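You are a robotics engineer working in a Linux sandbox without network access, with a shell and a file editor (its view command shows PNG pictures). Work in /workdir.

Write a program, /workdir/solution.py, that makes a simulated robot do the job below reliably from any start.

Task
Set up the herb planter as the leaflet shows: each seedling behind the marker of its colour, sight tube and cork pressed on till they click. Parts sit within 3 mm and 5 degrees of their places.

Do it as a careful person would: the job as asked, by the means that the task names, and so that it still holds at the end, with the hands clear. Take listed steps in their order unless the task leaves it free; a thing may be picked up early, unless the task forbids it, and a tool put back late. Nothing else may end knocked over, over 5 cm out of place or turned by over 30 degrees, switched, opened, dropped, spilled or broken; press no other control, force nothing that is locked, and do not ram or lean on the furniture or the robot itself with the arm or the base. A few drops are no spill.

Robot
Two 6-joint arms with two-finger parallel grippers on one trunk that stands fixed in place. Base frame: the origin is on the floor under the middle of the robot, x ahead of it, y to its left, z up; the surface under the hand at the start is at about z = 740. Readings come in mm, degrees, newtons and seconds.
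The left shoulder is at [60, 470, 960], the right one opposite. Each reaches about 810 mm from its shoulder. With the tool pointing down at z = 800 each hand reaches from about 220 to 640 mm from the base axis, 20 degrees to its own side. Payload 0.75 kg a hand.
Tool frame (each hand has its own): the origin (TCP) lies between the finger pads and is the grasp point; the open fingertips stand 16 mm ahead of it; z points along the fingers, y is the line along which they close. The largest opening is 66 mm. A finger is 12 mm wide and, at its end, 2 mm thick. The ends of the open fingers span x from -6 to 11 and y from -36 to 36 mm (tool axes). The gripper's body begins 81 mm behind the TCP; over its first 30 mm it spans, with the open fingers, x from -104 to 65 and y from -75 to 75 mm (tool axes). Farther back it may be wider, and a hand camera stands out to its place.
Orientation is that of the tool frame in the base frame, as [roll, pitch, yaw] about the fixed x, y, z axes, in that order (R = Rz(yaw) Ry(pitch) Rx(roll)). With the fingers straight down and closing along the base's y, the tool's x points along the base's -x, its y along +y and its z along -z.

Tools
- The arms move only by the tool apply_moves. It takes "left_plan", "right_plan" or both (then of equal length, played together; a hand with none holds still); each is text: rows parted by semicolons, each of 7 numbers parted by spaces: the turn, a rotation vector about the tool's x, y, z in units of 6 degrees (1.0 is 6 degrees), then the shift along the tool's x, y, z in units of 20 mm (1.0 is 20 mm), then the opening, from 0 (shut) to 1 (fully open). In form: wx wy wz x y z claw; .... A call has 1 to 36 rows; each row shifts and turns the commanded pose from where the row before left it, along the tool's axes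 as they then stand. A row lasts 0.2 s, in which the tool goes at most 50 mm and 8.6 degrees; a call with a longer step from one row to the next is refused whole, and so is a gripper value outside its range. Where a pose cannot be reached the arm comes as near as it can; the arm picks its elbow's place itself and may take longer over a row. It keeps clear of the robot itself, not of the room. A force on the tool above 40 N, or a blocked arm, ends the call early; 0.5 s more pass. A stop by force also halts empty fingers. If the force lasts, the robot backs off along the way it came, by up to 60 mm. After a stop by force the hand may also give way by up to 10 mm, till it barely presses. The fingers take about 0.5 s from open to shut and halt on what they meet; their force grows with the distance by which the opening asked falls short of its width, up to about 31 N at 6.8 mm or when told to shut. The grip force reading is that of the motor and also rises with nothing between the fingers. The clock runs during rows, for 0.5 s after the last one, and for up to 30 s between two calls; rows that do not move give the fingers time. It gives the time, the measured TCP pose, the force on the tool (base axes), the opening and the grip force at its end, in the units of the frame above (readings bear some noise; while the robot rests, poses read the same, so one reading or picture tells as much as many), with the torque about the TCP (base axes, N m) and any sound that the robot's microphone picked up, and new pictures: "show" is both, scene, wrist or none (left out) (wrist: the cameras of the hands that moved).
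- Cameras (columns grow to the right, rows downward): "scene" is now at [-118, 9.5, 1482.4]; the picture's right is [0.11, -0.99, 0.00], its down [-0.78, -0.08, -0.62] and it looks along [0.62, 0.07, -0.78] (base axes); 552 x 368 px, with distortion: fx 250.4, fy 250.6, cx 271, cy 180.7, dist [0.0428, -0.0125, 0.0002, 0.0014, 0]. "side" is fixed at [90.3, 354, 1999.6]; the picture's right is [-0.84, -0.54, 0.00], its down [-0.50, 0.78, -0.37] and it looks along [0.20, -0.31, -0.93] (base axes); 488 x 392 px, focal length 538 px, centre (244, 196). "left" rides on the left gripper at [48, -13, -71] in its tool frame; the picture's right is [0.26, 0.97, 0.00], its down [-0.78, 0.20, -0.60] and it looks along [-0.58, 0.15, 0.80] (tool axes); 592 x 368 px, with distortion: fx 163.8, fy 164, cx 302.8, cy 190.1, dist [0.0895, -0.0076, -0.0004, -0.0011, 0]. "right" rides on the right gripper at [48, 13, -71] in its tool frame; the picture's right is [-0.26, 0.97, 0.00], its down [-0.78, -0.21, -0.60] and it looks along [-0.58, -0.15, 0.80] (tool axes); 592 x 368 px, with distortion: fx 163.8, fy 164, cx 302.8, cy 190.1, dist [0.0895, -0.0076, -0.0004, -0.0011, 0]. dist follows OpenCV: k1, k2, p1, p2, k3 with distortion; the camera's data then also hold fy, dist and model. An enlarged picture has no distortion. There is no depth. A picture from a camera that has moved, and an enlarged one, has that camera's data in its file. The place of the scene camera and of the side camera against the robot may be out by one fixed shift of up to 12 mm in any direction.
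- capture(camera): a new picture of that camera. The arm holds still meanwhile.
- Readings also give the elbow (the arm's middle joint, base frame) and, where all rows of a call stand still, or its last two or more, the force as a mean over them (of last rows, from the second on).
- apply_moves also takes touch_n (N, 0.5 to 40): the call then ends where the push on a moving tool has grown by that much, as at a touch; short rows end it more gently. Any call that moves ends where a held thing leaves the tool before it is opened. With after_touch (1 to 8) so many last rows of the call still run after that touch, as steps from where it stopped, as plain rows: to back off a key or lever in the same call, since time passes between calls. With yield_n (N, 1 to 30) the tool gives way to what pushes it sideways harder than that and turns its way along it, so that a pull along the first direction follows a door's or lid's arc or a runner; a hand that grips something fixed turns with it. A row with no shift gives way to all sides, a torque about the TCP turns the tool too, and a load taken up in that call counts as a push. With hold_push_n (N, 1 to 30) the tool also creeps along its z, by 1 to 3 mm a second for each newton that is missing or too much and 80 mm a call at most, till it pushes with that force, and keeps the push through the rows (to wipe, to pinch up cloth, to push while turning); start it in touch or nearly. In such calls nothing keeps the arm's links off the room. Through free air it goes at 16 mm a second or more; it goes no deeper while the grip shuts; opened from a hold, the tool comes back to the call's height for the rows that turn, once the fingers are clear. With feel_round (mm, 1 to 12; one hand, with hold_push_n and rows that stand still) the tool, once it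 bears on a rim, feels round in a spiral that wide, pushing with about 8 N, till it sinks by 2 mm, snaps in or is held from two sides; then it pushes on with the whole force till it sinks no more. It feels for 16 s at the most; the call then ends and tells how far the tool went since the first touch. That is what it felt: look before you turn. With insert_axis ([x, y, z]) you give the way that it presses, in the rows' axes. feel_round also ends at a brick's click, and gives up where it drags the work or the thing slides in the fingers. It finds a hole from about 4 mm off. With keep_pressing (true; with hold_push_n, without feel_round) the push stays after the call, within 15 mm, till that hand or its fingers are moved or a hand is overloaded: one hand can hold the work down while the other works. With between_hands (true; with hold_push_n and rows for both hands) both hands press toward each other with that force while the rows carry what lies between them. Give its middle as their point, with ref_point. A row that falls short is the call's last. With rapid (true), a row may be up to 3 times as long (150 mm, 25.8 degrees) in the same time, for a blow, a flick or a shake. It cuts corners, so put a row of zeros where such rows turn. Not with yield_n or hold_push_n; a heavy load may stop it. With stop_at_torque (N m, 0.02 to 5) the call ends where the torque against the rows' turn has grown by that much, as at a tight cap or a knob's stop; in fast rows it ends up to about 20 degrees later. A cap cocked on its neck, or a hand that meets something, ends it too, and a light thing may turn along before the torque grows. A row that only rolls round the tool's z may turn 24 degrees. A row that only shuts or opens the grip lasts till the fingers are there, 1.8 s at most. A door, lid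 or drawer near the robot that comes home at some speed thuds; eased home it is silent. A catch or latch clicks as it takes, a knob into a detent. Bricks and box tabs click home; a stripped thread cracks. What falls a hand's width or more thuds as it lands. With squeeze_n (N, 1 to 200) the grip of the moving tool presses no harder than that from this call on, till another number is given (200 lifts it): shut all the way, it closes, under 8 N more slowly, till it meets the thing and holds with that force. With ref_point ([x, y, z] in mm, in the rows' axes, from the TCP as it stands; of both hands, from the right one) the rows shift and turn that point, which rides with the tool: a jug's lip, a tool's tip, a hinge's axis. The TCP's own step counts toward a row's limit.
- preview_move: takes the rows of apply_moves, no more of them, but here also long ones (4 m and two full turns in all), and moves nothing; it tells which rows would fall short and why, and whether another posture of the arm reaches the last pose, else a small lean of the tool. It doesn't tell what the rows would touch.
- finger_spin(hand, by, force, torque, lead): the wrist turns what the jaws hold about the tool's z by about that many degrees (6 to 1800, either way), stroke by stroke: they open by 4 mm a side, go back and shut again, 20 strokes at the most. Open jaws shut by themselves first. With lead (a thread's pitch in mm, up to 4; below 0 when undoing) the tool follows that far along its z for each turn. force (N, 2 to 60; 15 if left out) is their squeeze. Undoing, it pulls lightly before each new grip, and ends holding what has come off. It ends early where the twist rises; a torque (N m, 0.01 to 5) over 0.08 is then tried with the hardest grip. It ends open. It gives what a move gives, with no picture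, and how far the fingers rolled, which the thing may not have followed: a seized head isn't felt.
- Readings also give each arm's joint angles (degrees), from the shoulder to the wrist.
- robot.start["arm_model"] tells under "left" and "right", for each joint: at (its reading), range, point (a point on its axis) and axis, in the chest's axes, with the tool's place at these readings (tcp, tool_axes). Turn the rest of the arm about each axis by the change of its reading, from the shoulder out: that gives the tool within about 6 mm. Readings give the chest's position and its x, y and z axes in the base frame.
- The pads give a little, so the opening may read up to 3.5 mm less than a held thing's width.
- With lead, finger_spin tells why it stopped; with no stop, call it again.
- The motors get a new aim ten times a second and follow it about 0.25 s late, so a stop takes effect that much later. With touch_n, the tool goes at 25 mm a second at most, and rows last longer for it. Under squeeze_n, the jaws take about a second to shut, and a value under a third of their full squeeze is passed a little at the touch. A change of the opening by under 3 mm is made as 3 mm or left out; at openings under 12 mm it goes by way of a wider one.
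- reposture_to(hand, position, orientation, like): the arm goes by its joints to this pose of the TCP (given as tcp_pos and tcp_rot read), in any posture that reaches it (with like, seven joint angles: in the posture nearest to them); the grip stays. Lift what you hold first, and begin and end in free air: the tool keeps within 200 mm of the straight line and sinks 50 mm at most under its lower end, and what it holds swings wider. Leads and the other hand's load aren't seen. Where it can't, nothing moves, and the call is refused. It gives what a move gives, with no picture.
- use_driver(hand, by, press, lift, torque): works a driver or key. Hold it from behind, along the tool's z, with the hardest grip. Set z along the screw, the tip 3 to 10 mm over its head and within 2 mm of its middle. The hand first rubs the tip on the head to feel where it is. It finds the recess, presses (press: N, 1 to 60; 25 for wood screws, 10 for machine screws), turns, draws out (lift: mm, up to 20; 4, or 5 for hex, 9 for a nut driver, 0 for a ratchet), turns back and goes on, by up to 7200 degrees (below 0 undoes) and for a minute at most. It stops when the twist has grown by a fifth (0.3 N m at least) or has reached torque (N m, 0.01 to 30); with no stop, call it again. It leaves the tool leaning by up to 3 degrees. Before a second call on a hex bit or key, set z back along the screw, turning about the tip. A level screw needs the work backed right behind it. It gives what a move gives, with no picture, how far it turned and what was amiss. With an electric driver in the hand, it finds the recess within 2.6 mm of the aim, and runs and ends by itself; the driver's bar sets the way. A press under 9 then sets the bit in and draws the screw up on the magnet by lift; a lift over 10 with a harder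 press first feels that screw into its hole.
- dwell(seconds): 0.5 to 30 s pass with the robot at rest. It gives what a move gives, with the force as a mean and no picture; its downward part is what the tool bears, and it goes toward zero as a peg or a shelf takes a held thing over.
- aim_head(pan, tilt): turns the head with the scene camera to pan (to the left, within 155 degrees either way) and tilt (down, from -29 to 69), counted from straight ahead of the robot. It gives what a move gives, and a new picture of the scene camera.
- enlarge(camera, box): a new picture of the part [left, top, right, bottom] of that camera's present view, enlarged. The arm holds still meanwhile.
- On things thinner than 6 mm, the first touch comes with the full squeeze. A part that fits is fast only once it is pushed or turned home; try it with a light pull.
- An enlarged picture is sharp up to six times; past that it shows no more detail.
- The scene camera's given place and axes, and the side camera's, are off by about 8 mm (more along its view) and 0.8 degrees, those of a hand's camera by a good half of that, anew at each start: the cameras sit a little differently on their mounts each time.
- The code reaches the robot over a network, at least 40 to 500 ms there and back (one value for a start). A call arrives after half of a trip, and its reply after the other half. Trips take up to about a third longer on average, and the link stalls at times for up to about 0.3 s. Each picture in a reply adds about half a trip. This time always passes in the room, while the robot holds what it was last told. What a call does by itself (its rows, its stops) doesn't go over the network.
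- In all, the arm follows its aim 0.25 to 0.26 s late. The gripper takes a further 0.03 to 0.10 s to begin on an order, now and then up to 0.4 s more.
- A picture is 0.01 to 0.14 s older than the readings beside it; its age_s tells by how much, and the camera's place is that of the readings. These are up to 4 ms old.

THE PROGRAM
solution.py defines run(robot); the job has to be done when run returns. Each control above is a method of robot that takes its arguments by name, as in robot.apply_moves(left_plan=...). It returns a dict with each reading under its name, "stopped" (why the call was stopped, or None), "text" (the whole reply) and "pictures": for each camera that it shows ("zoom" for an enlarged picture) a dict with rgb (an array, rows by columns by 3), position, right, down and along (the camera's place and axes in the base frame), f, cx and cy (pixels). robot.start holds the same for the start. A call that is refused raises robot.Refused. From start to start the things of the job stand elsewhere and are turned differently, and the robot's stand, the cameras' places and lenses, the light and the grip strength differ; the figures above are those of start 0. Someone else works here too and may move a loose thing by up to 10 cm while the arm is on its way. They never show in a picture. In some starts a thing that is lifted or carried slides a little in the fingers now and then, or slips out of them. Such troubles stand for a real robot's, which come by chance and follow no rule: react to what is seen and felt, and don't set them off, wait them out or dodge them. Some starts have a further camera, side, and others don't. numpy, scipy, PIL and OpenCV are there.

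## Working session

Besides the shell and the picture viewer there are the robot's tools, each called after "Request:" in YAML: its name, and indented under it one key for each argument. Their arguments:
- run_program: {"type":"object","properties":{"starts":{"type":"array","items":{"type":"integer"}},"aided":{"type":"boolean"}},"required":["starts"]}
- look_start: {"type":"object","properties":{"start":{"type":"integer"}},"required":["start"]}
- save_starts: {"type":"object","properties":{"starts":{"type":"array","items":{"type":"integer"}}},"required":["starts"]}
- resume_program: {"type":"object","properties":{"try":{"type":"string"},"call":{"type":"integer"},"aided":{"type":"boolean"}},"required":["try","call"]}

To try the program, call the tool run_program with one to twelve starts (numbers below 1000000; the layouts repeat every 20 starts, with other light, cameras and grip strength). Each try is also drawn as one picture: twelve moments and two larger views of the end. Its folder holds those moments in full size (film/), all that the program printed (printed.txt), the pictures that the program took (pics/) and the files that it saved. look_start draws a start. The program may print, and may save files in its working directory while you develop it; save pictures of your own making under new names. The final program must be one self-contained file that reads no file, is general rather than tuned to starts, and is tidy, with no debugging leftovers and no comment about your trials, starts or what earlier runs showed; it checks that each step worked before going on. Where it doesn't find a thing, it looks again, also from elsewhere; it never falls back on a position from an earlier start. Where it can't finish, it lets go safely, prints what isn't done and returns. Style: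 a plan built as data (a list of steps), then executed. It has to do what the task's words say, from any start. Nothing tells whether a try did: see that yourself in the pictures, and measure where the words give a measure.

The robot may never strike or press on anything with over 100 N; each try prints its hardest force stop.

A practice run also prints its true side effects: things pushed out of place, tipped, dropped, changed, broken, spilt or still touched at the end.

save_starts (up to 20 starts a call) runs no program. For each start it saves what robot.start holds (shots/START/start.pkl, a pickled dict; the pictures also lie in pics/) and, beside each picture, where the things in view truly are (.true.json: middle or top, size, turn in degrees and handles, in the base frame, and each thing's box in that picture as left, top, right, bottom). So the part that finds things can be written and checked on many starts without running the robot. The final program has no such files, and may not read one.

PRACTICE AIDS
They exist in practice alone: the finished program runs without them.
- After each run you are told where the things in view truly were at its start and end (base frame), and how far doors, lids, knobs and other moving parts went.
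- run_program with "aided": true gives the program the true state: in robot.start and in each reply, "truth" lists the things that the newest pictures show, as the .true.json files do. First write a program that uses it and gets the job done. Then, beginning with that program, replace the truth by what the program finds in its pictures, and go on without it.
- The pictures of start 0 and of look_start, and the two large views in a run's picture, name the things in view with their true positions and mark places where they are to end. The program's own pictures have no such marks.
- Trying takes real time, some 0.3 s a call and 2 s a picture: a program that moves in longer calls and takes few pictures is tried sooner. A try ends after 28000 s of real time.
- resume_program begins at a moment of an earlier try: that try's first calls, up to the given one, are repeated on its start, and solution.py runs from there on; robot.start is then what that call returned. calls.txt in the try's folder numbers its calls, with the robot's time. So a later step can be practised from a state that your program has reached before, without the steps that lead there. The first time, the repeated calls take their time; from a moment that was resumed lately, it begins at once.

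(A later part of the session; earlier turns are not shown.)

```bash
cd /workdir && cat src/10_base.py src/25_kit.py src/45_bench.py
```

```text
"""Sets up the herb planter: float, deck, sight tube, cork, pots, seedlings and markers.

The head camera maps the kit by fitting models of the parts to the edges in its pictures. Each
hand is then steered by its own camera, which sees the held part and its place at once.
Lengths are in mm, angles in degrees unless a name says otherwise, poses are 4 x 4 matrices.
"""
from dataclasses import dataclass, replace
from itertools import product
from operator import itemgetter

import cv2
import numpy as np
from scipy.spatial import ConvexHull
from scipy.spatial.transform import Rotation

UP = np.array([0.0, 0.0, 1.0])
FIRST = itemgetter(0)


class Trouble(Exception):
    """A step did not go as planned."""


# ---------------------------------------------------------------------------------- poses

def turn(vector):
    """The rotation matrix of a rotation vector."""
    return cv2.Rodrigues(np.radians(np.asarray(vector, float)))[0]


def turn_of(matrix):
    """The rotation vector of a rotation matrix."""
    return np.degrees(Rotation.from_matrix(matrix).as_rotvec())


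def pose(place=(0, 0, 0), axes=None):
    out = np.eye(4)
    out[:3, 3] = place
    if axes is not None:
        out[:3, :3] = axes
    return out


def upright(place, yaw=0.0):
    return pose(place, turn([0, 0, yaw]))


def inverse(frame):
    return np.linalg.inv(frame)


def carry(frame, points):
    return np.asarray(points, float) @ frame[:3, :3].T + frame[:3, 3]


def nudged(frame, step):
    """The frame shifted by step[:3] and turned about its own origin by step[3:], in outer axes."""
    return pose(frame[:3, 3] + step[:3], turn(step[3:]) @ frame[:3, :3])


def step_between(start, end):
    return np.r_[end[:3, 3] - start[:3, 3], turn_of(end[:3, :3] @ start[:3, :3].T)]


def raised(frame, height):
    return pose(frame[:3, 3] + height * UP, frame[:3, :3])


def yaw_of(frame):
    return np.degrees(np.arctan2(frame[1, 0] - frame[0, 1], frame[0, 0] + frame[1, 1]))


def lean_of(frame):
    return np.degrees(np.arccos(np.clip(frame[2, 2], -1, 1)))


def norm(vector):
    return float(np.linalg.norm(vector))


def unit(vectors):
    return vectors / np.maximum(np.linalg.norm(vectors, axis=-1, keepdims=True), 1e-9)


# ---------------------------------------------------------------------------------- the kit

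TABLE = 740.0
BOARD = np.array([170.0, 235.0, 12.0])
PITCH = 70.0
WELL, FILLER, POCKET = (0.0, 123.3), (0.0, -123.3), -44.6
HERBS = {'basil': ('purple', 77), 'chives': ('yellow', 90), 'parsley': ('orange', 70)}


def board_shape():
    """The potting board, with the rack for the markers and the stand for the float."""
    xs, ys, rack = (-BOARD[0], BOARD[0]), (-BOARD[1], BOARD[1]), ((-60, 120), (-223, -187.3))
    shape = Shape().box('board', xs, ys, (-BOARD[2], 0)).frame(xs, ys, 0, 12)
    shape.box('walnut', *rack, (0, 16)).frame(*rack, 16, 4).frame(*rack, 0, 4)
    return shape.lathe('walnut', [(17.8, 0), (17.8, 12.3), (11.3, 12.3), (11.3, 0)], (0, 1, 2),
                       at=(-40, 200))


def trough_shape():
    shape = Shape().box('blue', (-31, 31), (-146, 146), (0, 4))
    for sign in (1, -1):
        shape.box('blue', (sign * 30.7, sign * 36.8), (-150, 150), (0, 51))
        shape.box('blue', (-35, 35), (sign * 146.3, sign * 152.3), (0, 51))
        shape.box('blue', (sign * 26.5, sign * 30.7), (-146.3, 146.3), (0, 44))
        shape.box('blue', (-31, 31), (sign * 141.3, sign * 146.3), (0, 44))
    for height in (0, 51):
        shape.frame((-36.8, 36.8), (-152.3, 152.3), height, 8)
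    shape.frame((-30.7, 30.7), (-146.3, 146.3), 51).frame((-26.5, 26.5), (-141.3, 141.3), 44)
    shape.lathe('blue', [(14.7, 4), (14.7, 30.3), (11.8, 30.3), (11.8, 4)], (1, 2), at=WELL)
    rims = [((-50.9, -36.8), 11.8, 22), ((-50.9, -36.8), 11.8, 46), ((-47.5, -41.7), 7, 46),
            ((-47.5, -41.7), 7, 22)]
    for y in (PITCH, 0, -PITCH):
        corners = np.array([[(xs[end], y + sign * half, z) for xs, half, z in rims]
                            for end, sign in ((0, -1), (0, 1), (1, 1), (1, -1), (0, -1))])
        for start, end, shown in zip(corners, corners[1:], ((0, 1, 2), (1, 2), (2,), (1, 2))):
            shape.hull('blue', [*start, *end])
            for rim in shown:
                shape.line(start[rim], end[rim])
    return shape


def deck_shape():
    holes = [(0, y, 21.6) for y in (PITCH, 0, -PITCH)] + [(*FILLER, 11.75)]
    shape = Shape().box('bamboo', (-30, 30), (-145, 145), (0, 15), holes)
    for height in (0, 15):
        shape.frame((-30, 30), (-145, 145), height, 4)
    for x, y, radius in holes:
        shape.lathe('bamboo', [(radius, 0), (radius, 15)], (0, 1), at=(x, y))
    return shape.lathe('bamboo', [(8.4, 15), (8.4, 21), (7.5, 23), (5.6, 23), (5.6, 0)], (1, 3),
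                       at=WELL)


def float_shape():
    shape = Shape().lathe('white', [(0, 0), (10, 0), (10, 17), (3.8, 20)], (2,), (1,))
    return shape.lathe('red', [(3.8, 20), (3.8, 63), (2.5, 65.3), (0, 66)], (0,), (0,))


def tube_shape():
    return Shape().lathe('glass', [(12.7, 0), (12.7, 44), (11, 45), (0, 45)], (0, 1), (0,))


def cork_shape():
    return Shape().lathe('cork', [(0, 0), (10.2, 0.3), (11.8, 12.5), (16, 12.5), (16, 24),
                                  (15, 25.7), (0, 26)], (1, 3, 5), (1, 3))


def pot_shape():
    return Shape().lathe('clay', [(0, 0), (18.2, 0.3), (21, 26.3), (26, 26.3), (26, 38),
                                  (17.2, 37.6), (15, 4), (0, 4)], (1, 3, 4, 5), (1, 3))


def seedling_shape(colour, height):
    shape = Shape().lathe(colour, [(0, 0), (14.3, 0.5), (16.1, 20), (16.8, 49), (15.3, 50)],
                          (1, 4), (1, 2))
    shape.lathe('soil', [(15.3, 50), (0, 50)])
    return shape.lathe('unknown', [(6, 50), (16, 65), (16, height), (0, height)])


def marker_shape(colour):
    half, shape = [(4.5, 0), (6, 3), (6, 30), (18, 32), (18, 54)], Shape()
    for piece in (half[:3], half[2:]):
        shape.hull(colour, [(x, sign * y, z) for x in (-2, 2) for sign in (1, -1) for y, z in piece])
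    outline = half + [(-y, z) for y, z in half[::-1]] + half[:1]
    for x, (start, end) in product((-2, 2), zip(outline, outline[1:])):
        shape.line((x, *start), (x, *end))
    return shape


@dataclass(eq=False)
class Kind:
    """A sort of part and how to hold it.

    The fingertips reach down to the height low, and lean by tilt at the most. Each of the holds is
    (y, width): where along the part they close and how wide it is there. A part that is not round
    may be gripped awry by the headings.
    """
    shape: Shape
    low: float = 0.0
    holds: tuple = ()
    squeeze: float = 200.0
    tilt: int = 45
    round: bool = False
    headings: tuple = (0,)
    sockets: tuple = ()
    colour: str = None


KINDS = {
    'trough': Kind(trough_shape()),
    'board': Kind(board_shape()),
    'deck': Kind(deck_shape(), 8.5, ((PITCH / 2, 28), (-PITCH / 2, 28), (118, 54), (-118, 54)),
                 tilt=30),
    'pot': Kind(pot_shape(), 29.5, ((0, 52),), 14, round=True),
    **{f'{herb} seedling': Kind(seedling_shape(colour, height), 38.5, ((0, 33),), 14, round=True,
                                colour=colour) for herb, (colour, height) in HERBS.items()},
    **{f'{herb} marker': Kind(marker_shape(colour), 37, ((0, 36),), tilt=70,
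                              headings=(-15, -10, -5, 0, 5, 10, 15),
                              sockets=((-40, -205), (30, -205), (100, -205)), colour=colour)
       for herb, (colour, _) in HERBS.items()},
    'float': Kind(float_shape(), 50, ((0, 7),), 14, round=True, sockets=((-40, 200),)),
    'tube': Kind(tube_shape(), 22, ((0, 26),), round=True),
    'cork': Kind(cork_shape(), 16.5, ((0, 32),), round=True),
}


@dataclass(eq=False)
class Step:
    """One step of the leaflet: a part of this kind goes to the place at, in the frame of base.

    clear is the height over that seat at which the part is free of the base. Each of the gates is
    (height, depth, slant): there the part meets an opening, and it is in once it has sunk by that
    depth. A long part is slanted, so that its end (that far from its middle) goes in first. sights
    are points of the base to look at, where the part hides its place.
    """
    name: str
    kind: str
    base: str
    at: tuple
    clear: float
    gates: tuple = ()
    end: float = 0.0
    sights: tuple = ()
    clicks: bool = False


ROW = (('basil', PITCH), ('chives', 0.0), ('parsley', -PITCH))
PLAN = [
    Step('float', 'float', 'trough', (*WELL, 7), 44, ((23.5, 6, 0),)),
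    Step('deck', 'deck', 'trough', (0, 0, 44), 30, ((29, 6, 0), (7, 4.5, 2)), end=145,
         sights=((-40, PITCH, 50), (-40, -PITCH, 50))),
    Step('sight tube', 'tube', 'deck', (*WELL, 16.5), 14, ((6.5, 4, 0),), clicks=True),
    Step('cork', 'cork', 'deck', (*FILLER, 4), 11, ((11, 5, 0),), clicks=True),
    *[Step(f'{herb} pot', 'pot', 'deck', (0, y, -10.3), 26, ((25.5, 6, 0),)) for herb, y in ROW],
    *[Step(f'{herb} seedling', f'{herb} seedling', f'{herb} pot', (0, 0, 4.5), 34, ((33, 6, 0),))
      for herb, _ in sorted(ROW, key=lambda entry: HERBS[entry[0]][1])],
    *[Step(f'{herb} marker', f'{herb} marker', 'trough', (POCKET, y, 28), 18, ((18, 8, 0),))
      for herb, y in ROW],
]
# ---------------------------------------------------------------------------------- the map

FIXED = (0, 0, 0, 0, 0, 0)
RESTING = (0.4, 0.4, 0, 0, 0, 0.2)
STANDING = (1, 1, 0, 0, 0, 0.5)
HEAD_SLACK = (14, 14, 14, 0.8, 0.8, 0.8)


class Part:
    """A thing on the bench. step is the step that put it in its place, if any did."""

    def __init__(self, name, frame=None):
        self.name, self.kind, self.pose = name, KINDS[name], frame
        self.step, self.clicked = None, False

    def body(self, slack=None, used=True):
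        return Body(self.kind.shape, self.pose, slack, used=used)


def lattice(frame, half, step):
    """Points step apart on a level rectangle about the frame's origin."""
    xs, ys = (np.arange(-size, size + 0.1, step) for size in half)
    return carry(frame, [(x, y, 0) for x in xs for y in ys])


def yaws(middle, reach, step):
    return [upright((0, 0, 0), middle + yaw) for yaw in np.arange(-reach, reach + 0.1, step)]


def distinct(found, count):
    """The first few of a scan's poses that lie well apart."""
    frames = []
    for _, frame in found:
        if len(frames) < count and all(norm(frame[:3, 3] - other[:3, 3]) > 12 for other in frames):
            frames.append(frame)
    return frames


def enlarged(robot, camera, view, bearer, points):
    """An enlarged view of the same camera that just shows the points."""
    pixels = view.project(carry(inverse(bearer), points))
    low, high = pixels.min(axis=0), pixels.max(axis=0)
    half = view.size / 2 * np.clip(((high - low) / view.size).max(), 1 / 6, 0.9)
    middle = ((low + high) / 2).clip(half, view.size - half)
    box = [int(value) for value in (*(middle - half), *(middle + half))]
    zoom = View(robot.enlarge(camera=camera, box=box)['pictures']['zoom'], view.mount)
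    zoom.drift = view.mount @ inverse(view.given) @ zoom.given @ inverse(view.mount)
    return zoom


def box_corners(low, high):
    return np.array([(x, y, z) for x in (low[0], high[0]) for y in (low[1], high[1])
                     for z in (low[2], high[2])], float)


def colour_of(view, camera, body, others):
    """The herb colour that is most like what the view shows of a seedling's cup or a marker."""
    colours = [colour for colour, _ in HERBS.values()]
    points = np.random.default_rng(0).uniform(body.shape.low, body.shape.high, (200, 3))
    points = carry(body.before(camera), points)
    depth, stuff, _ = trace([body], camera, np.zeros(3), unit(points), 'table')
    shown = np.isin(stuff, [STUFF[colour] for colour in colours]) \
        & (depth < trace(others, camera, np.zeros(3), unit(points), 'table')[0])
    if not shown.any():
        return None
    seen = np.median(tint(tones(view.sample(view.project(points[None, shown]))))[0], axis=0)
    return min(colours, key=lambda colour: norm(seen - tint(TONES[STUFF[colour]])))


class Bench:
    """Where the parts are, as the head camera sees them. The trough sets the map's frame."""

    def __init__(self, robot):
        self.robot, self.fix = robot, np.eye(4)
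        names = ['trough', 'board'] + [step.kind for step in PLAN]
        self.parts = [Part(name) for name in sorted(names, key=list(KINDS).index)]
        self.trough, self.board = self.parts[:2]

    def known(self, *besides):
        return [part for part in self.parts if part.pose is not None and part not in besides]

    def placed(self, name):
        """The part that the step of this name has put in place."""
        bases = {'trough': self.trough, 'board': self.board}
        return {**bases, **{part.step.name: part for part in self.known() if part.step}}.get(name)

    def seat(self, step):
        return self.placed(step.base).pose @ pose(step.at)

    def berths(self, part):
        """The steps, not yet done, whose place would take the part."""
        return [step for step in PLAN if step.kind.split()[-1] == part.name.split()[-1]
                and self.placed(step.base) and not self.placed(step.name)]

    def stack(self, part):
        """The part and those that it rests on, from the lowest up."""
        return (self.stack(self.placed(part.step.base)) if part.step else []) + [part]

    def load(self, part):
        """The parts that rest on this one."""
        return [other for other in self.known(part) if part in self.stack(other)]

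    def shift(self, part, frame):
        """Gives a part a new pose. What rests on it goes along."""
        for other in self.load(part):
            other.pose = frame @ inverse(part.pose) @ other.pose
        part.pose = frame

    def bodies(self, slacks=None):
        """A body for each known part, linked as the parts are stacked. slacks override the usual."""
        usual = {part: RESTING if part.step else STANDING for part in self.known(self.board)}
        bodies = {part: part.body({**usual, **(slacks or {})}.get(part)) for part in self.known()}
        for part, body in bodies.items():
            body.bases = [bodies[base] for base in self.stack(part)[:-1]]
        return bodies

    def ground(self, points):
        """The points, brought to the height of the board or of the table round it."""
        inside = (np.abs(carry(inverse(self.board.pose), points)[:, :2]) < BOARD[:2]).all(axis=1)
        return np.c_[points[:, :2], self.board.pose[2, 3] - BOARD[2] * ~inside]

    def find_kit(self):
        """Turns the head till it sees the trough, and finds the board under that."""
        area = lattice(pose((520, 0, TABLE + BOARD[2])), (260, 400), 8)
        for pan, tilt in ((0, 52), (0, 42), (25, 48), (-25, 48)):
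            view = View(self.robot.aim_head(pan=pan, tilt=tilt)['pictures']['scene'])
            score, frame = scan(view, view.given, self.trough.kind.shape, yaws(0, 45, 5), area,
                                8)[0]
            if score < 0.4:
                continue
            view = enlarged(self.robot, 'scene', view, view.given,
                            carry(frame, box_corners((-300, -300, 0), (120, 300, 0))))
            trough = Body(self.trough.kind.shape, frame, (6, 6, 0, 0, 0, 3))
            Fit(view.given, FIXED, [trough]).run([view], (12, 5))
            camera = Fit(view.given, HEAD_SLACK, [trough]).run([view], (5, 3, 2)).bearer
            if trough.support > SHOWN:
                self.trough.pose, self.fix = trough.pose, camera @ inverse(view.given)
                self.board.pose = self.search(self.board, view, camera)
            if self.board.pose is not None:
                return
        raise Trouble('the planter kit is not in sight')

    def guesses(self, part, view, camera):
        """Likely poses of a part: in a socket or a seat, or standing on or near the board."""
        shape, yaw = part.kind.shape, yaw_of(self.trough.pose)
        if part is self.trough or part is self.board:
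            places = lattice(self.trough.pose, (150, 150), 6)
            return distinct(scan(view, camera, shape, yaws(yaw, 24, 3), places, 6), 5)
        step, turns = (3, yaws(0, 0, 1)) if part.kind.round else (5, yaws(yaw, 40, 2.5))
        places = self.ground(lattice(self.board.pose, BOARD[:2] + 60, step))
        for other in self.known(self.board, part, *self.load(part)):
            foot = carry(inverse(other.pose), places + 2 * UP)
            places = places[other.kind.shape.clearance(foot) > 3]
        return [self.board.pose @ pose((*socket, 0)) for socket in part.kind.sockets] \
            + [self.seat(berth) for berth in self.berths(part)] \
            + distinct(scan(view, camera, shape, turns, places, step), 4)

    def search(self, part, view, camera):
        """The pose at which the view shows the part, with what rests on it, if it does."""
        load, best = self.load(part), (SHOWN, None)
        others = [other.body(used=False) for other in self.known(part, *load)]
        for frame in self.guesses(part, view, camera):
            body = Body(part.kind.shape, frame, np.multiply(STANDING, 3))
            riders = [Body(other.kind.shape, frame @ inverse(part.pose) @ other.pose)
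                      for other in load]
            for rider in riders:
                rider.bases = [body]
            fit = Fit(camera, FIXED, others + riders + [body]).run([view], (5, 3, 2))
            if body.seen > 12 and part.kind.colour in (None, colour_of(view, camera, body, others)):
                best = max(best, (fit.support, body.pose), key=FIRST)
        return best[1]

    def refit(self, views, slack):
        """Refines the camera's and the loose parts' poses. Returns the parts that do not show."""
        bodies = self.bodies()
        fit = Fit(self.fix @ views[0].given, slack, list(bodies.values())).run(views, (5, 3, 2))
        self.fix = fit.bearer @ inverse(views[0].given)
        for part, body in bodies.items():
            if body.shows and not part.step:
                self.shift(part, body.pose)
        return [part for part, body in bodies.items() if not body.shows]

    def survey(self, held=()):
        """Checks each part's place and searches for those that are not where they were."""
        first = self.board.pose is None
        if first:
            self.find_kit()
        view = View(self.robot.capture(camera='scene')['pictures']['scene'])
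        corner = (*(BOARD[:2] + 50), 0)
        views = [enlarged(self.robot, 'scene', view, self.fix @ view.given, carry(frame, corners))
                 for frame, corners in (
                     (self.board.pose, box_corners(np.negative(corner), corner)),
                     (self.trough.pose, box_corners((-55, -160, 0), (40, 160, 110))))]
        slack = HEAD_SLACK if first else (1, 1, 1, 0.1, 0.1, 0.1)
        gone = self.refit(views, slack)
        if any(self.trough in self.stack(part) for part in gone):
            frame = self.search(self.trough, views[0], self.fix @ view.given)
            self.shift(self.trough, self.trough.pose if frame is None else frame)
            gone = self.refit(views, slack)
        for part in self.parts[2:]:
            if part in gone and not part.step:
                part.pose = None
        for part in self.parts[2:]:
            if (part.pose is None or part in gone) and part not in held:
                frame = self.search(part, views[0], self.fix @ view.given)
                if frame is not None and not self.load(part):
                    part.pose, part.step = frame, None
        self.refit(views, slack)
```

```bash
cd /workdir && cat src/50_hand.py; cat src/40_chain.py
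```

```text
# ---------------------------------------------------------------------------------- hands

class Gauge:
    """Learns, as a Kalman filter, where the tool truly is for given joint readings.

    The unknowns are an offset of each joint, one of the tool and one of the whole arm.
    """

    def __init__(self, chain):
        self.chain = chain
        self.joints, self.tool, self.base = np.zeros(6), np.eye(4), pose(chain.shoulder)
        self.doubt = np.diag(np.array([3] * 6 + [3, 3, 3, 2, 2, 2, 20, 20, 12, 1, 1, 1.0]) ** 2)

    def _stand(self):
        return self.base @ pose(-self.chain.shoulder)

    def pose(self, angles):
        return self._stand() @ self.chain.links(angles + self.joints)[0] @ self.tool

    def posture(self, goal):
        return self.chain.posture(inverse(self._stand()) @ goal @ inverse(self.tool)) - self.joints

    def solve(self, goal, angles):
        angles, miss = self.chain.solve(inverse(self._stand()) @ goal @ inverse(self.tool),
                                        angles + self.joints)
        return angles - self.joints, miss

    def arm(self, goal):
        """The line from the shoulder to the wrist with the tool at goal."""
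        return carry(goal @ inverse(self.tool), self.chain.wrist) - self.base[:3, 3]

    def _slopes(self, angles):
        tool, slopes = self.chain.slopes(angles + self.joints)
        whole = np.eye(6)
        whole[:3, 3:] = np.radians(np.cross(np.eye(3), tool[:3, 3] - self.chain.shoulder)).T
        return np.hstack([slopes, np.kron(np.eye(2), tool[:3, :3]), whole])

    def spread(self, angles):
        slopes = self._slopes(angles)
        return np.sqrt(np.diag(slopes @ self.doubt @ slopes.T))

    def loosen(self, shift, spin):
        self.doubt[6:12, 6:12] += np.diag([shift ** 2] * 3 + [spin ** 2] * 3)

    def learn(self, angles, seen, doubt):
        slopes, miss = self._slopes(angles), step_between(self.pose(angles), seen)
        gain = self.doubt @ slopes.T @ np.linalg.inv(slopes @ self.doubt @ slopes.T + doubt)
        step = gain @ miss
        likeliest = nudged(self.pose(angles), slopes @ step)
        self.joints, self.base = self.joints + step[:6], nudged(self.base, step[12:])
        self.tool = self.tool @ inverse(self.pose(angles)) @ likeliest
        self.doubt = self.doubt - gain @ slopes @ self.doubt


class Hand:
    """One arm with its gripper. It is steered by its joints, whose friction is made up for.

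    A joint rests at its aim less its sag, give or take its play; strain tells to which side.
    """

    PLAY = np.array([0.14, 0.85, 0.38, 0.1, 0.1, 0.17])
    STIFFNESS = np.radians([43, 265, 227, 10, 45, 10]) * 1000
    SHOULDER = np.eye(6)[1]
    TREMOR = 0.27
    WIDEST = 66.0
    LONGEST = 594.0

    def __init__(self, robot, side):
        self.robot, self.side = robot, side
        self.chain = Chain(robot.start, side)
        self.gauge = Gauge(self.chain)
        self.read(robot.start)
        self.aim, self.opening = self.angles, self.WIDEST
        self.sag, self.sag_doubt = np.zeros(6), 1.0
        self.friction, self.strain = self.PLAY, np.zeros(6)
        self.given_mount = inverse(self.read_pose) @ View(robot.start['pictures'][side]).given
        self.mount = self.given_mount
        self.home = pose((300, 400 * np.sign(self.chain.shoulder[1]), 1020), tool_axes(0, 0))
        self.part, self.hold, self.held_gap, self.origin = None, None, 0.0, None
        self.parked, self.calibrated, self.heard = False, False, ''

    def read(self, reply):
        def value(name):
            return reply[f'{self.side}_{name}']

        self.read_pose = pose(value('tcp_pos'), Rotation.from_euler(
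            'xyz', value('tcp_rot'), degrees=True).as_matrix())
        self.angles = self.chain.solve(self.read_pose, np.array(value('joint angles'))[JOINTS])[0]
        self.gap = value('finger_gap')

    def picture(self):
        """A view from the hand's camera. The arm creeps, so its joints are read from that too."""
        view = View(self.robot.capture(camera=self.side)['pictures'][self.side], self.mount)
        self.read_pose = view.given @ inverse(self.given_mount)
        self.angles = self.chain.solve(self.read_pose, self.angles)[0]
        return view

    @property
    def pose(self):
        return self.gauge.pose(self.angles)

    @property
    def holds(self):
        return self.part is not None and self.gap > max(self.held_gap - 4, 1.5)

    @staticmethod
    def shaken(angles):
        """How far each joint is shaken free of its friction: the wrist and a straight elbow are."""
        return np.array([0, 0, np.clip((80 - angles[2]) / 35, 0, 1), 1, 1, 1])

    def play(self, angles):
        return self.friction * (1 - self.shaken(angles))

    @property
    def mean_angles(self):
        """Where the joints come to rest on average, at the present aim."""
        return self.angles + self.shaken(self.angles) * (self.aim - self.sag - self.angles)

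    def command(self, aims, rest=1, **options):
        """Sends the arm through these joint angles, a row each."""
        sent, steps = self.chain.links(self.aim)[0], []
        for angles in aims:
            step = inverse(sent) @ self.chain.links(angles)[0]
            spin, shift = turn_of(step[:3, :3]).round(2), step[:3, 3].round(1)
            sent = sent @ pose(shift, turn(spin))
            steps.append((*spin / 6, *shift / 20))
        rows = '; '.join(' '.join(f'{value:.5f}' for value in (*step, self.opening / self.WIDEST))
                         for step in steps + [np.zeros(6)] * rest)
        before = self.read_pose
        reply = self.robot.apply_moves(**{f'{self.side}_plan': rows, 'show': 'none'}, **options)
        self.read(reply)
        way = norm(step_between(before, self.read_pose) * (1, 1, 1, 3, 3, 3))
        self.gauge.loosen(0.15 + 0.004 * way, 0.05 + 0.001 * way)
        self.sag_doubt += 0.001 + (0.0015 * way) ** 2
        self.aim = self.angles + self.sag if reply['stopped'] else \
            self.chain.solve(sent, [self.aim, *aims][-1])[0]
        self.heard, self.parked = self.heard + reply['text'], False
        if self.part is not None and not self.holds:
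            raise Trouble(f'the {self.part.name} has slipped out of the {self.side} hand')
        if reply['stopped']:
            raise Trouble(reply['stopped'])

    def learn_lag(self, start):
        """Learns the joints' sag and friction from their lag, after a free move from start."""
        lag, play, shaken = self.aim - self.angles, self.play(self.angles), self.shaken(self.angles)
        error = lag - self.strain * play - self.sag
        gain = self.sag_doubt / (self.sag_doubt + self.TREMOR ** 2)
        sliding = (np.abs(self.angles - start) > 0.15) | (error * self.strain > 0)
        rate = 0.35 * (1 - shaken) * sliding * (np.abs(self.strain) >= 1)
        self.friction = np.clip(self.friction + rate * (1 - gain) * error * self.strain,
                                0.6 * self.PLAY, 1.6 * self.PLAY)
        self.sag = np.clip(self.sag + (shaken * gain + rate * (1 + gain)) * error,
                           lag - 1.3 * play - shaken, lag + 1.3 * play + shaken)
        self.sag_doubt *= 1 - gain

    def follow(self, path, free=True):
        """Moves through a list of joint angles. free tells that it touches nothing at the end."""
        start, aims = self.angles, []
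        strain = ((self.aim - start - self.sag) / self.friction).clip(-1.3, 1.3)
        for before, after in zip([start, *path], path):
            strain = np.clip(strain + (after - before) / 0.06, np.minimum(strain, -1),
                             np.maximum(strain, 1))
            if not aims:
                aims.append(before + self.sag + 0.8 * strain * self.play(before))
            aims.append(after + self.sag + strain * self.play(after))
        for first in range(0, len(aims), 34):
            self.command(aims[first:first + 34])
        self.strain = strain.clip(-1, 1)
        if free:
            self.learn_lag(start)

    def joints_at(self, goal, near):
        angles, miss = self.gauge.solve(goal, near)
        if miss > 1:
            raise Trouble(f'the {self.side} hand cannot reach that far')
        return angles

    def line(self, angles, goal, pace):
        """The joint angles along the straight way from angles to goal, at most pace mm apart."""
        start, path = self.gauge.pose(angles), [angles]
        step = step_between(start, goal)
        for share in np.linspace(0, 1, int(max(norm(step[:3]) / pace, norm(step[3:]) / 5)) + 2)[1:]:
            path.append(self.joints_at(nudged(start, share * step), path[-1]))
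        return path[1:]

    def swing(self, angles, goal, pace):
        """The joint angles along the way to goal on which each joint turns evenly."""
        end = self.joints_at(goal, self.gauge.posture(goal))
        shares = np.linspace(0, 1, 9)
        frames = [self.gauge.pose(angles + share * (end - angles)) for share in shares]
        steps = np.array([step_between(a, b) for a, b in zip(frames, frames[1:])])
        count = 8 * max(np.linalg.norm(steps[:, :3], axis=1).max() / pace,
                        np.linalg.norm(steps[:, 3:], axis=1).max() / 6)
        return [angles + share * (end - angles) for share in np.linspace(0, 1, int(count) + 2)[1:]]

    def move(self, goal, pace=10, free=True):
        self.follow(self.line(self.angles, goal, pace), free)

    def slopes(self, angles, point):
        """How a point that rides with the tool shifts and turns for a degree of each joint."""
        tool, slopes = self.chain.slopes(angles + self.gauge.joints)
        slopes[:3] += np.radians(np.cross(slopes[3:].T, tool[:3, :3] @ point)).T
        return slopes

    def dipped(self, angles, point, height):
        """The angles, with the shoulder alone turned till the riding point is at that height."""
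        for _ in range(2):
            rise = height - carry(self.gauge.pose(angles), point)[2]
            angles = angles + np.eye(6)[1] * rise / self.slopes(angles, point)[2, 1]
        return angles

    def hover(self, goal, point, height):
        """The pose that much over goal from which the shoulder alone leads down to it."""
        angles = self.joints_at(goal, self.gauge.posture(goal))
        return self.gauge.pose(self.dipped(angles, point, carry(goal, point)[2] + height))

    def line_up(self, goal, point):
        """Trims the wrist so that the shoulder alone will lower the riding point to its goal."""
        level, weight = carry(goal, point)[2], 1 / np.array([0.2, 0.2, 0.1, 1, 1, 0.2])
        wrist, trims = np.array([0, 0, 0, 1, 1, 1]), 0
        for _ in range(8):
            start, angles = self.angles, self.dipped(self.mean_angles, point, level)
            miss = step_between(self.gauge.pose(angles) @ pose(point), goal @ pose(point))
            slopes = self.slopes(angles, point) * (wrist + self.SHOULDER)
            change = np.linalg.lstsq(slopes * weight[:, None], miss * weight, 1e-6)[0]
            if norm((miss - slopes @ change)[3:5]) > 1.2 or carry(self.pose, point)[2] < level + 1.5:
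                self.move(self.hover(goal, point, 7))
            elif trims > 0 and max(norm(miss[:2]), 2 * abs(miss[5])) < 0.3:
                return
            else:
                eased = self.strain * (1 - self.SHOULDER)
                self.command([self.aim + change * wrist - eased * self.play(start)])
                self.strain, trims = self.strain - eased, trims + 1
                self.learn_lag(start)

    def sink(self, point, height, depth=0.0):
        """Lowers the riding point by the shoulder, bit by bit, to that depth under height.

        Tells whether it got there. It may meet something at height, and then stops pressing.
        """
        def above():
            return carry(self.pose, point)[2] - height

        angles, aim, target, slack = self.mean_angles, self.aim.copy(), min(above(), 2 - depth / 4), 8
        for _ in range(10):
            start, target = self.angles, target - min(2.5, above() + depth + 0.5)
            aim[1] = self.dipped(angles, point, height + target)[1] + self.sag[1] + self.friction[1]
            self.ease(aim, self.SHOULDER)
            slack = min(above() - target, 8 if above() > 2 else slack)
            if above() < 0.8 - depth:
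                self.learn_lag(start)
                return True
            if above() - target > slack + 4.5:
                break
        return False

    def push(self, goal, point, force):
        """Bears down with the riding point at its goal, by that force as the joints' give tells."""
        angles = self.joints_at(goal, self.angles)
        give = np.degrees(self.slopes(angles, point)[2]) * -force / self.STIFFNESS
        strain = np.tanh(give / 0.3)
        self.ease(angles + self.sag + give + strain * self.play(angles), strain, 2)

    def relax(self):
        """Takes the strain off the joints, so that the hand stays put when it lets go."""
        self.ease(self.angles + self.sag, np.zeros(6))

    def ease(self, aim, strain, rest=1):
        self.strain = strain
        self.command([self.aim + share * (aim - self.aim) for share in (0.4, 0.7, 1)], rest)

    def set_fingers(self, opening, **options):
        self.opening, self.sag_doubt = min(opening, self.WIDEST), self.sag_doubt + 0.1
        self.command([], 3, **options)
# ---------------------------------------------------------------------------------- kinematics

JOINTS = [0, 1, 3, 4, 5, 6]
FULL_LENGTH = 602.0
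CRANK = 12.5


class Chain:
    """The six joints of one arm, from the model that the robot gives at its start."""

    def __init__(self, start, side):
        model = start['arm_model'][side]
        chest = pose(start['chest position'], np.array(start['chest axes'], float).T)
        self.at = np.array(model['at'], float)[JOINTS]
        self.limits = np.array(model['range'], float)[JOINTS]
        self.limits[2, 0] = CRANK + 3
        self.points = carry(chest, np.array(model['point'])[JOINTS])
        self.axes = unit(np.array(model['axis'], float)[JOINTS] @ chest[:3, :3].T)
        left, _, right = np.linalg.svd(np.array(model['tool_axes'], float).T)
        self.tool = chest @ pose(model['tcp'], left @ right)
        self.shoulder, self.wrist = self.points[1], carry(inverse(self.tool), self.points[4])

    def links(self, angles):
        """The tool's pose, and a point on each joint's axis and that axis."""
        frame, points, axes = np.eye(4), [], []
        for point, axis, angle in zip(self.points, self.axes, angles - self.at):
            points.append(carry(frame, point))
            axes.append(frame[:3, :3] @ axis)
            spin = turn(axis * angle)
            frame = frame @ pose(point - spin @ point, spin)
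        return frame @ self.tool, np.array(points), np.array(axes)

    def slopes(self, angles):
        """The tool's pose, and its shift and turn for a degree of each joint."""
        tool, points, axes = self.links(angles)
        return tool, np.c_[np.radians(np.cross(axes, tool[:3, 3] - points)), axes].T

    def posture(self, goal):
        """Nearly the joint angles that reach goal with the elbow up and the wrist bent forward."""
        arm = carry(goal, self.wrist) - self.shoulder
        fold, slope = np.degrees(np.arccos([min(norm(arm) / FULL_LENGTH, 1), unit(arm)[2]]))
        waist = np.degrees(np.arctan2(arm[1], arm[0])) * self.axes[0, 2]
        angles = np.array([waist, slope - fold - CRANK, 2 * fold + CRANK, 0, 0, 0])
        straight, _, axes = self.links(angles)
        forearm = np.c_[np.cross(axes[4], axes[3]), axes[4], axes[3]]
        bent = Rotation.from_matrix(forearm.T @ goal[:3, :3] @ straight[:3, :3].T @ forearm)
        angles[3:] = bent.as_euler('ZYZ', degrees=True) * (1, 1, np.sign(axes[5] @ axes[3]))
        return angles

    def solve(self, goal, angles):
        """The joint angles near the given ones that come closest to goal, and the miss in mm."""
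        scale = np.array([1, 1, 1, 3, 3, 3.0])
        for _ in range(40):
            tool, slopes = self.slopes(angles)
            miss, slopes = step_between(tool, goal) * scale, slopes * scale[:, None]
            if norm(miss) < 0.01:
                break
            step = np.linalg.solve(slopes.T @ slopes + 0.01 * np.eye(6), slopes.T @ miss)
            angles = np.clip(angles + step * min(1, 20 / np.abs(step).max()), *self.limits.T)
        return angles, norm(miss)
```

```bash
cd /workdir && cat src/60_job.py
```

```text
# ---------------------------------------------------------------------------------- the job

IN_HAND = np.array([1.5, 0.5, 1.5, 1.0, 3.0, 2.0])
LOOSE = np.array([3, 3, 0, 0, 0, 2.0])
SEARCHES = ((1, (4, 2)), (1, (8, 4, 2)), (3, (24, 10, 4, 2)))
DITHER = 0.7 * np.array([(0, 0), (0, 0), (0, 0), (1, 0), (-1, 0), (0, 0), (1, 1), (-1, -1), (1, -1),
                         (-1, 1), (2, 0), (-2, 0)])
TRIES, MOVES = 6, 30


class Job:
    """Carries out the plan, step by step, and checks each step with the cameras."""

    def __init__(self, robot):
        self.robot, self.bench = robot, Bench(robot)
        self.hands = [Hand(robot, side) for side in ('left', 'right')]
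        self.doubted = set()

    def park(self, hand):
        if hand.parked:
            return
        if self.bench.board.pose is None:
            hand.move(hand.home, 35)
        else:
            hand.follow(sum(way_to(self.bench, hand, hand.home), []))
        hand.parked = True

    def travel(self, hand, goal):
        """Takes the hand over the kit to goal, with the other one out of the way."""
        for other in self.hands:
            if other is not hand:
                self.park(other)
        hand.follow(sum(way_to(self.bench, hand, goal), []))

    def survey(self):
        for hand in self.hands:
            self.park(hand)
        self.bench.survey([hand.part for hand in self.hands])

    def calibrate(self, hand):
        """Finds the hand's camera on its mount, and by that camera the hand on the map."""
        trough, side = self.bench.trough, np.sign(hand.chain.shoulder[1])
        shots = [(View(self.robot.start['pictures'][hand.side]),
                  self.robot.start[f'{hand.side}_finger_gap'])]
        for place, heading, opening in (((-170, 220, 170), 10, 20), ((-150, 130, 160), -10, 40),
                                        ((-70, 60, 150), -25, 60)):
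            hand.opening = opening
            goal = pose(carry(trough.pose, np.multiply(place, (1, side, 1))),
                        tool_axes(heading * side, 25))
            self.travel(hand, within_reach(hand, goal))
            shots.append((hand.picture(), hand.gap))
        view = shots[-1][0]
        view.mount, sharpness = find_mount(hand.given_mount, shots)
        places = np.vstack([lattice(raised(trough.pose, rise), (70, 70), 5)
                            for rise in (-24, -12, 0, 12, 24)])
        seen = scan(view, hand.pose, trough.kind.shape, yaws(yaw_of(trough.pose), 9, 3),
                    places, 5)[0][1]
        bodies = [part.body() for part in self.bench.known()] + [finger_masks(hand.gap)]
        fit = Fit(trough.pose @ inverse(seen) @ hand.pose, (8, 8, 8, 3, 3, 3), bodies)
        if fit.run([view], (30, 10, 5, 3)).support < SHOWN or sharpness < 0.3:
            raise Trouble(f'the {hand.side} camera does not find the kit')
        hand.mount, hand.calibrated = view.mount, True
        hand.gauge.learn(hand.angles, fit.bearer, fit.doubt)

    def look(self, hand, focus=None, spots=(), slack=None):
        """Finds by its camera where the hand, the part in it and the focus part are.

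        The picture is enlarged round each of the spots. With slack, the focus part has to show.
        """
        bench, view, best = self.bench, hand.picture(), (-np.inf,)
        spread = 1.5 * hand.gauge.spread(hand.angles) + (1, 1, 1, 0.3, 0.3, 0.3)
        for width, reaches in SEARCHES:
            bodies = bench.bodies({} if slack is None else {focus: np.multiply(slack, width)})
            needed = {} if slack is None else {focus: bodies[focus]}
            if hand.part:
                bodies[hand.part] = needed[hand.part] = Body(
                    hand.part.kind.shape, hand.hold, IN_HAND * width, True,
                    pivot=carry(inverse(hand.hold), PAD))
            fit = Fit(hand.pose, spread * width, [*bodies.values(), finger_masks(hand.gap)])
            fit.run([view], reaches)
            supports = [fit.support] + [body.support for body in needed.values() if body.seen > 12]
            strain = (fit.way_back() / fit.slacks * width)[
                [0] + [1 + fit.loose.index(body) for body in needed.values()]]
            score = sum(supports) - 0.02 * np.log1p((strain ** 2).sum(axis=1)).sum()
            best = max(best, (score, fit, bodies, needed, min(supports)), key=FIRST)
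            if best[-1] > (0.8 if reaches[0] < 7 else 0.65):
                break
        _, fit, bodies, needed, _ = best
        fit.run([view] + [enlarged(self.robot, hand.side, view, fit.bearer,
                                   spot + box_corners([-24] * 3, [24] * 3)) for spot in spots],
                (2, 2))
        for part, body in needed.items():
            if not body.shows:
                raise Trouble(f'the {hand.side} camera does not show the {part.name} where it was')
        if fit.support < SHOWN + 0.05:
            raise Trouble(f'the {hand.side} camera does not show the kit where it was')
        hand.gauge.learn(hand.angles, fit.bearer, fit.doubt)
        change = hand.pose @ inverse(fit.bearer)
        for part in bench.known(bench.board) if focus else ():
            if bench.stack(part)[0] is bench.stack(focus)[0] and bodies[part].shows:
                frame = bodies[part].pose
                bench.shift(part, pose((*carry(change, frame[:3, 3])[:2], frame[2, 3]),
                                       frame[:3, :3]))
        if hand.part:
            hand.hold = bodies[hand.part].pose
        return bodies

    def arrive(self, hand, goal, *sight):
        """Takes the hand to goal and looks, also whether a loose part is gone from its place."""
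        self.travel(hand, goal)
        for part, body in self.look(hand, *sight).items():
            if body.seen > 60 and body.support < 0.15 and not part.step and part not in self.doubted:
                self.doubted.add(part)
                raise Trouble(f'the {part.name} seems to have been moved')

    def fetch(self, part, grip):
        """Grips the part and lifts it clear."""
        hand, rise = grip.hand, rise_over(part.kind)

        def goal():
            return part.pose @ grip.tool

        hand.opening = min(grip.opening, hand.WIDEST)
        self.arrive(hand, raised(goal(), rise + HOVER), part, (), LOOSE)
        hand.follow(hand.line(hand.angles, raised(goal(), rise), 6))
        hand.move(hand.hover(goal(), PAD, 7), 6)
        self.look(hand, part, [carry(goal(), PAD)], LOOSE / 2)
        for _ in range(4):
            hand.line_up(goal(), PAD)
            hand.sink(PAD, carry(goal(), PAD)[2])
            if norm(carry(hand.pose, PAD) - carry(goal(), PAD)) < 2.5:
                break
        hand.set_fingers(0, squeeze_n=part.kind.squeeze)
        if not max(grip.opening - SPARE - 6, 2) < hand.gap < grip.opening - SPARE + 4:
            hand.set_fingers(grip.opening)
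            hand.move(raised(hand.pose, rise), 8)
            raise Trouble(f'the grip on the {part.name} has missed')
        hand.part, hand.hold, hand.held_gap = part, inverse(hand.pose) @ part.pose, hand.gap
        hand.origin, hand.heard = part.pose, ''
        part.pose, part.step, part.clicked = None, None, False
        self.look(hand, spots=[carry(hand.pose, PAD)])
        self.draw_out(hand, hand.origin)

    def draw_out(self, hand, rest):
        """Lifts the held part clear from its pose rest, with a wiggle where it binds in a socket."""
        rise = lift_for(self.bench, hand)
        hand.move(raised(rest, 2) @ inverse(hand.hold), 5, free=False)
        for yaw in (0, 2, -2, 4, -4):
            hand.move(raised(rest @ upright((0, 0, 0), yaw), rise) @ inverse(hand.hold), 5, False)
            if (hand.pose @ hand.hold)[2, 3] > rest[2, 3] + rise - 13:
                return
        name = hand.part.name
        self.let_go(hand)
        raise Trouble(f'the {name} is stuck')

    def put(self, hand, step, spin):
        """Brings the held part to its place, taps it into each opening, and lets go of it there."""
        part, bench, base = hand.part, self.bench, self.bench.placed(step.base)
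        side = np.sign(step.end * inverse(hand.hold)[1, 3])
        end = pose((0, side * step.end, 0))

        def goal(height, aside=(0, 0), slant=0):
            return bench.seat(step) @ end @ pose((*aside, height), turn([-side * slant, 0, 0])) \
                @ inverse(end) @ spin @ inverse(hand.hold)

        def tip():
            return (hand.hold @ end)[:3, 3]

        def heights():
            ends = carry(hand.pose @ hand.hold, [end[:3, 3], -end[:3, 3]])
            return ends[:, 2] - bench.seat(step)[2, 3]

        def sights():
            return carry(base.pose, step.sights or [step.at + step.clear * UP])

        def look():
            self.look(hand, base, sights())

        def enters(height, depth, slant, aside):
            aside = np.subtract(aside, (0, side * slant / 2))
            hand.move(hand.hover(goal(height, aside, slant), tip(), 6), 5)
            look()
            hand.line_up(goal(height, aside, slant), tip())
            if hand.sink(tip(), bench.seat(step)[2, 3] + height, depth):
                look()
            return heights()[0] < height - depth + 1.5

        def seats(shove):
            aside = (0, side * shove)
            if step.end:
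                hand.move(goal(3, aside, step.gates[-1][2]), 4, free=False)
            hand.move(goal(-2, aside), 4, free=False)
            look()
            if heights().max() > 1.5 + 1.5 * step.clicks:
                hand.push(goal(heights().mean()), hand.hold[:3, 3], 5)
                look()
            return heights().max() < 3.5 + 1.5 * step.clicks

        self.arrive(hand, goal(step.clear + HOVER), base, sights(),
                    None if base is bench.board else STANDING)
        if not (all(any(enters(*gate, aside) for aside in DITHER) for gate in step.gates)
                and any(seats(shove) for shove in (3, 6, 0))):
            raise Trouble(f'the {part.name} does not go into its place')
        self.let_go(hand)
        self.check(hand, part, step)

    def let_go(self, hand):
        part = hand.part
        hand.relax()
        part.pose, hand.part = hand.pose @ hand.hold, None
        hand.set_fingers(hand.held_gap + SPARE)
        hand.move(raised(hand.pose, rise_over(part.kind)), 5)

    def check(self, hand, part, step):
        """Looks at a part that was let go, and notes the step as done if it sits in its place."""
        seat = self.bench.seat(step)

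        def settled():
            off = inverse(seat) @ part.pose
            return seat @ upright(off[:3, 3] * (1, 1, 0), yaw_of(off))

        part.pose = settled()
        self.look(hand, part, [part.pose[:3, 3] + part.kind.low * UP], (2, 2, 1.5, 0.7, 0.7, 1))
        off, part.pose = step_between(seat, part.pose), settled()
        if off[2] > 2.5 + 3 * step.clicks or step.gates and norm(off[:2]) > 4:
            raise Trouble(f'the {part.name} does not sit in its place')
        part.step, part.clicked = step if step in PLAN else None, 'snap' in hand.heard

    def press(self, part):
        """Presses a part home with the shut fingertips, harder and harder till it clicks."""
        table = stances(self.bench, part, part.pose, touches_on(part.kind, self.hands), HOVER)
        grip = min(table, key=lambda grip: grip.cost + table[grip][0])
        hand, spin = grip.hand, table[grip][1]

        def goal():
            return part.pose @ spin @ grip.tool

        hand.opening, hand.heard = 0, ''
        self.arrive(hand, raised(goal(), 2 * HOVER), part, (), STANDING)
        hand.move(hand.hover(goal(), TIP, 8), 5)
        hand.line_up(goal(), TIP)
        hand.sink(TIP, carry(goal(), TIP)[2] + 1)
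        for force in (8, 13, 18, 23, 28, 32):
            hand.push(goal(), TIP, force)
            part.clicked = 'snap' in hand.heard
            if part.clicked:
                break
        hand.relax()
        hand.move(raised(hand.pose, 2 * HOVER), 5)
        if not part.clicked:
            raise Trouble(f'the {part.name} has not clicked')

    def done(self, step):
        part = self.bench.placed(step.name)
        return part is not None and (part.clicked or not step.clicks)

    def advance(self, step):
        """Makes the next move toward a step: a grip, a carry or a press."""
        for hand in self.hands:
            if not hand.calibrated:
                return self.calibrate(hand)
        if self.bench.placed(step.name):
            return self.press(self.bench.placed(step.name))
        held = [hand.part for hand in self.hands if hand.part]
        free = [part for part in self.bench.known() if part.name == step.kind and not part.step]
        if not held + free:
            raise Trouble(f'no {step.kind} is in sight')
        seat = self.bench.seat(step)[:3, 3]
        part = held[0] if held else max(free, key=lambda part: (norm(part.pose[:3, 3] - seat) < 30,
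                                                                part.pose[1, 3]))
        grip, spin, place, last_spin = next_carry(self.bench, self.hands, part, step)
        if held:
            return self.put(grip.hand, place, last_spin)
        part.pose = part.pose @ spin
        return self.fetch(part, grip)

    def recover(self):
        """Forgets a part that has left the fingers, draws the hands up and maps the bench anew."""
        for hand in self.hands:
            if hand.part and not hand.holds:
                hand.part = None
                hand.set_fingers(hand.held_gap + SPARE)
            if hand.calibrated and not hand.parked:
                hand.move(within_reach(hand, raised(hand.pose, LIFT + HOVER)), 5)
        self.survey()

    def put_back(self):
        """Sets a part that is still held down where it was taken from."""
        for hand in self.hands:
            if hand.holds:
                goal = hand.origin @ inverse(hand.hold)
                self.travel(hand, raised(goal, LIFT + HOVER))
                hand.move(raised(goal, 5), 5, free=False)
                hand.sink(hand.hold[:3, 3], hand.origin[2, 3])
                self.let_go(hand)

    def succeeds(self, action, *args):
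        """Runs an action. Tells whether it went through, and prints the trouble if not."""
        try:
            action(*args)
        except (Trouble, self.robot.Refused) as trouble:
            print('Trouble:', trouble)
            return False
        return True

    def carry_out(self, step):
        """Works at a step till it is done, and sets out anew after each trouble."""
        troubles, mapped = 0, self.bench.board.pose is not None
        self.doubted.clear()
        for _ in range(MOVES):
            if troubles == TRIES or mapped and self.done(step):
                break
            mapped = self.succeeds(self.advance, step) if mapped else self.succeeds(self.recover)
            troubles += not mapped
        return self.done(step)


def run(robot):
    job = Job(robot)
    for _ in range(2):
        for step in PLAN:
            if not job.carry_out(step):
                break
        job.succeeds(job.put_back)
        job.succeeds(job.recover) or job.succeeds(job.recover)
        left = [step.name for step in PLAN if not job.done(step)]
        if not left:
            print('The planter is set up.')
            return
    print('Not done:', ', '.join(left))
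```

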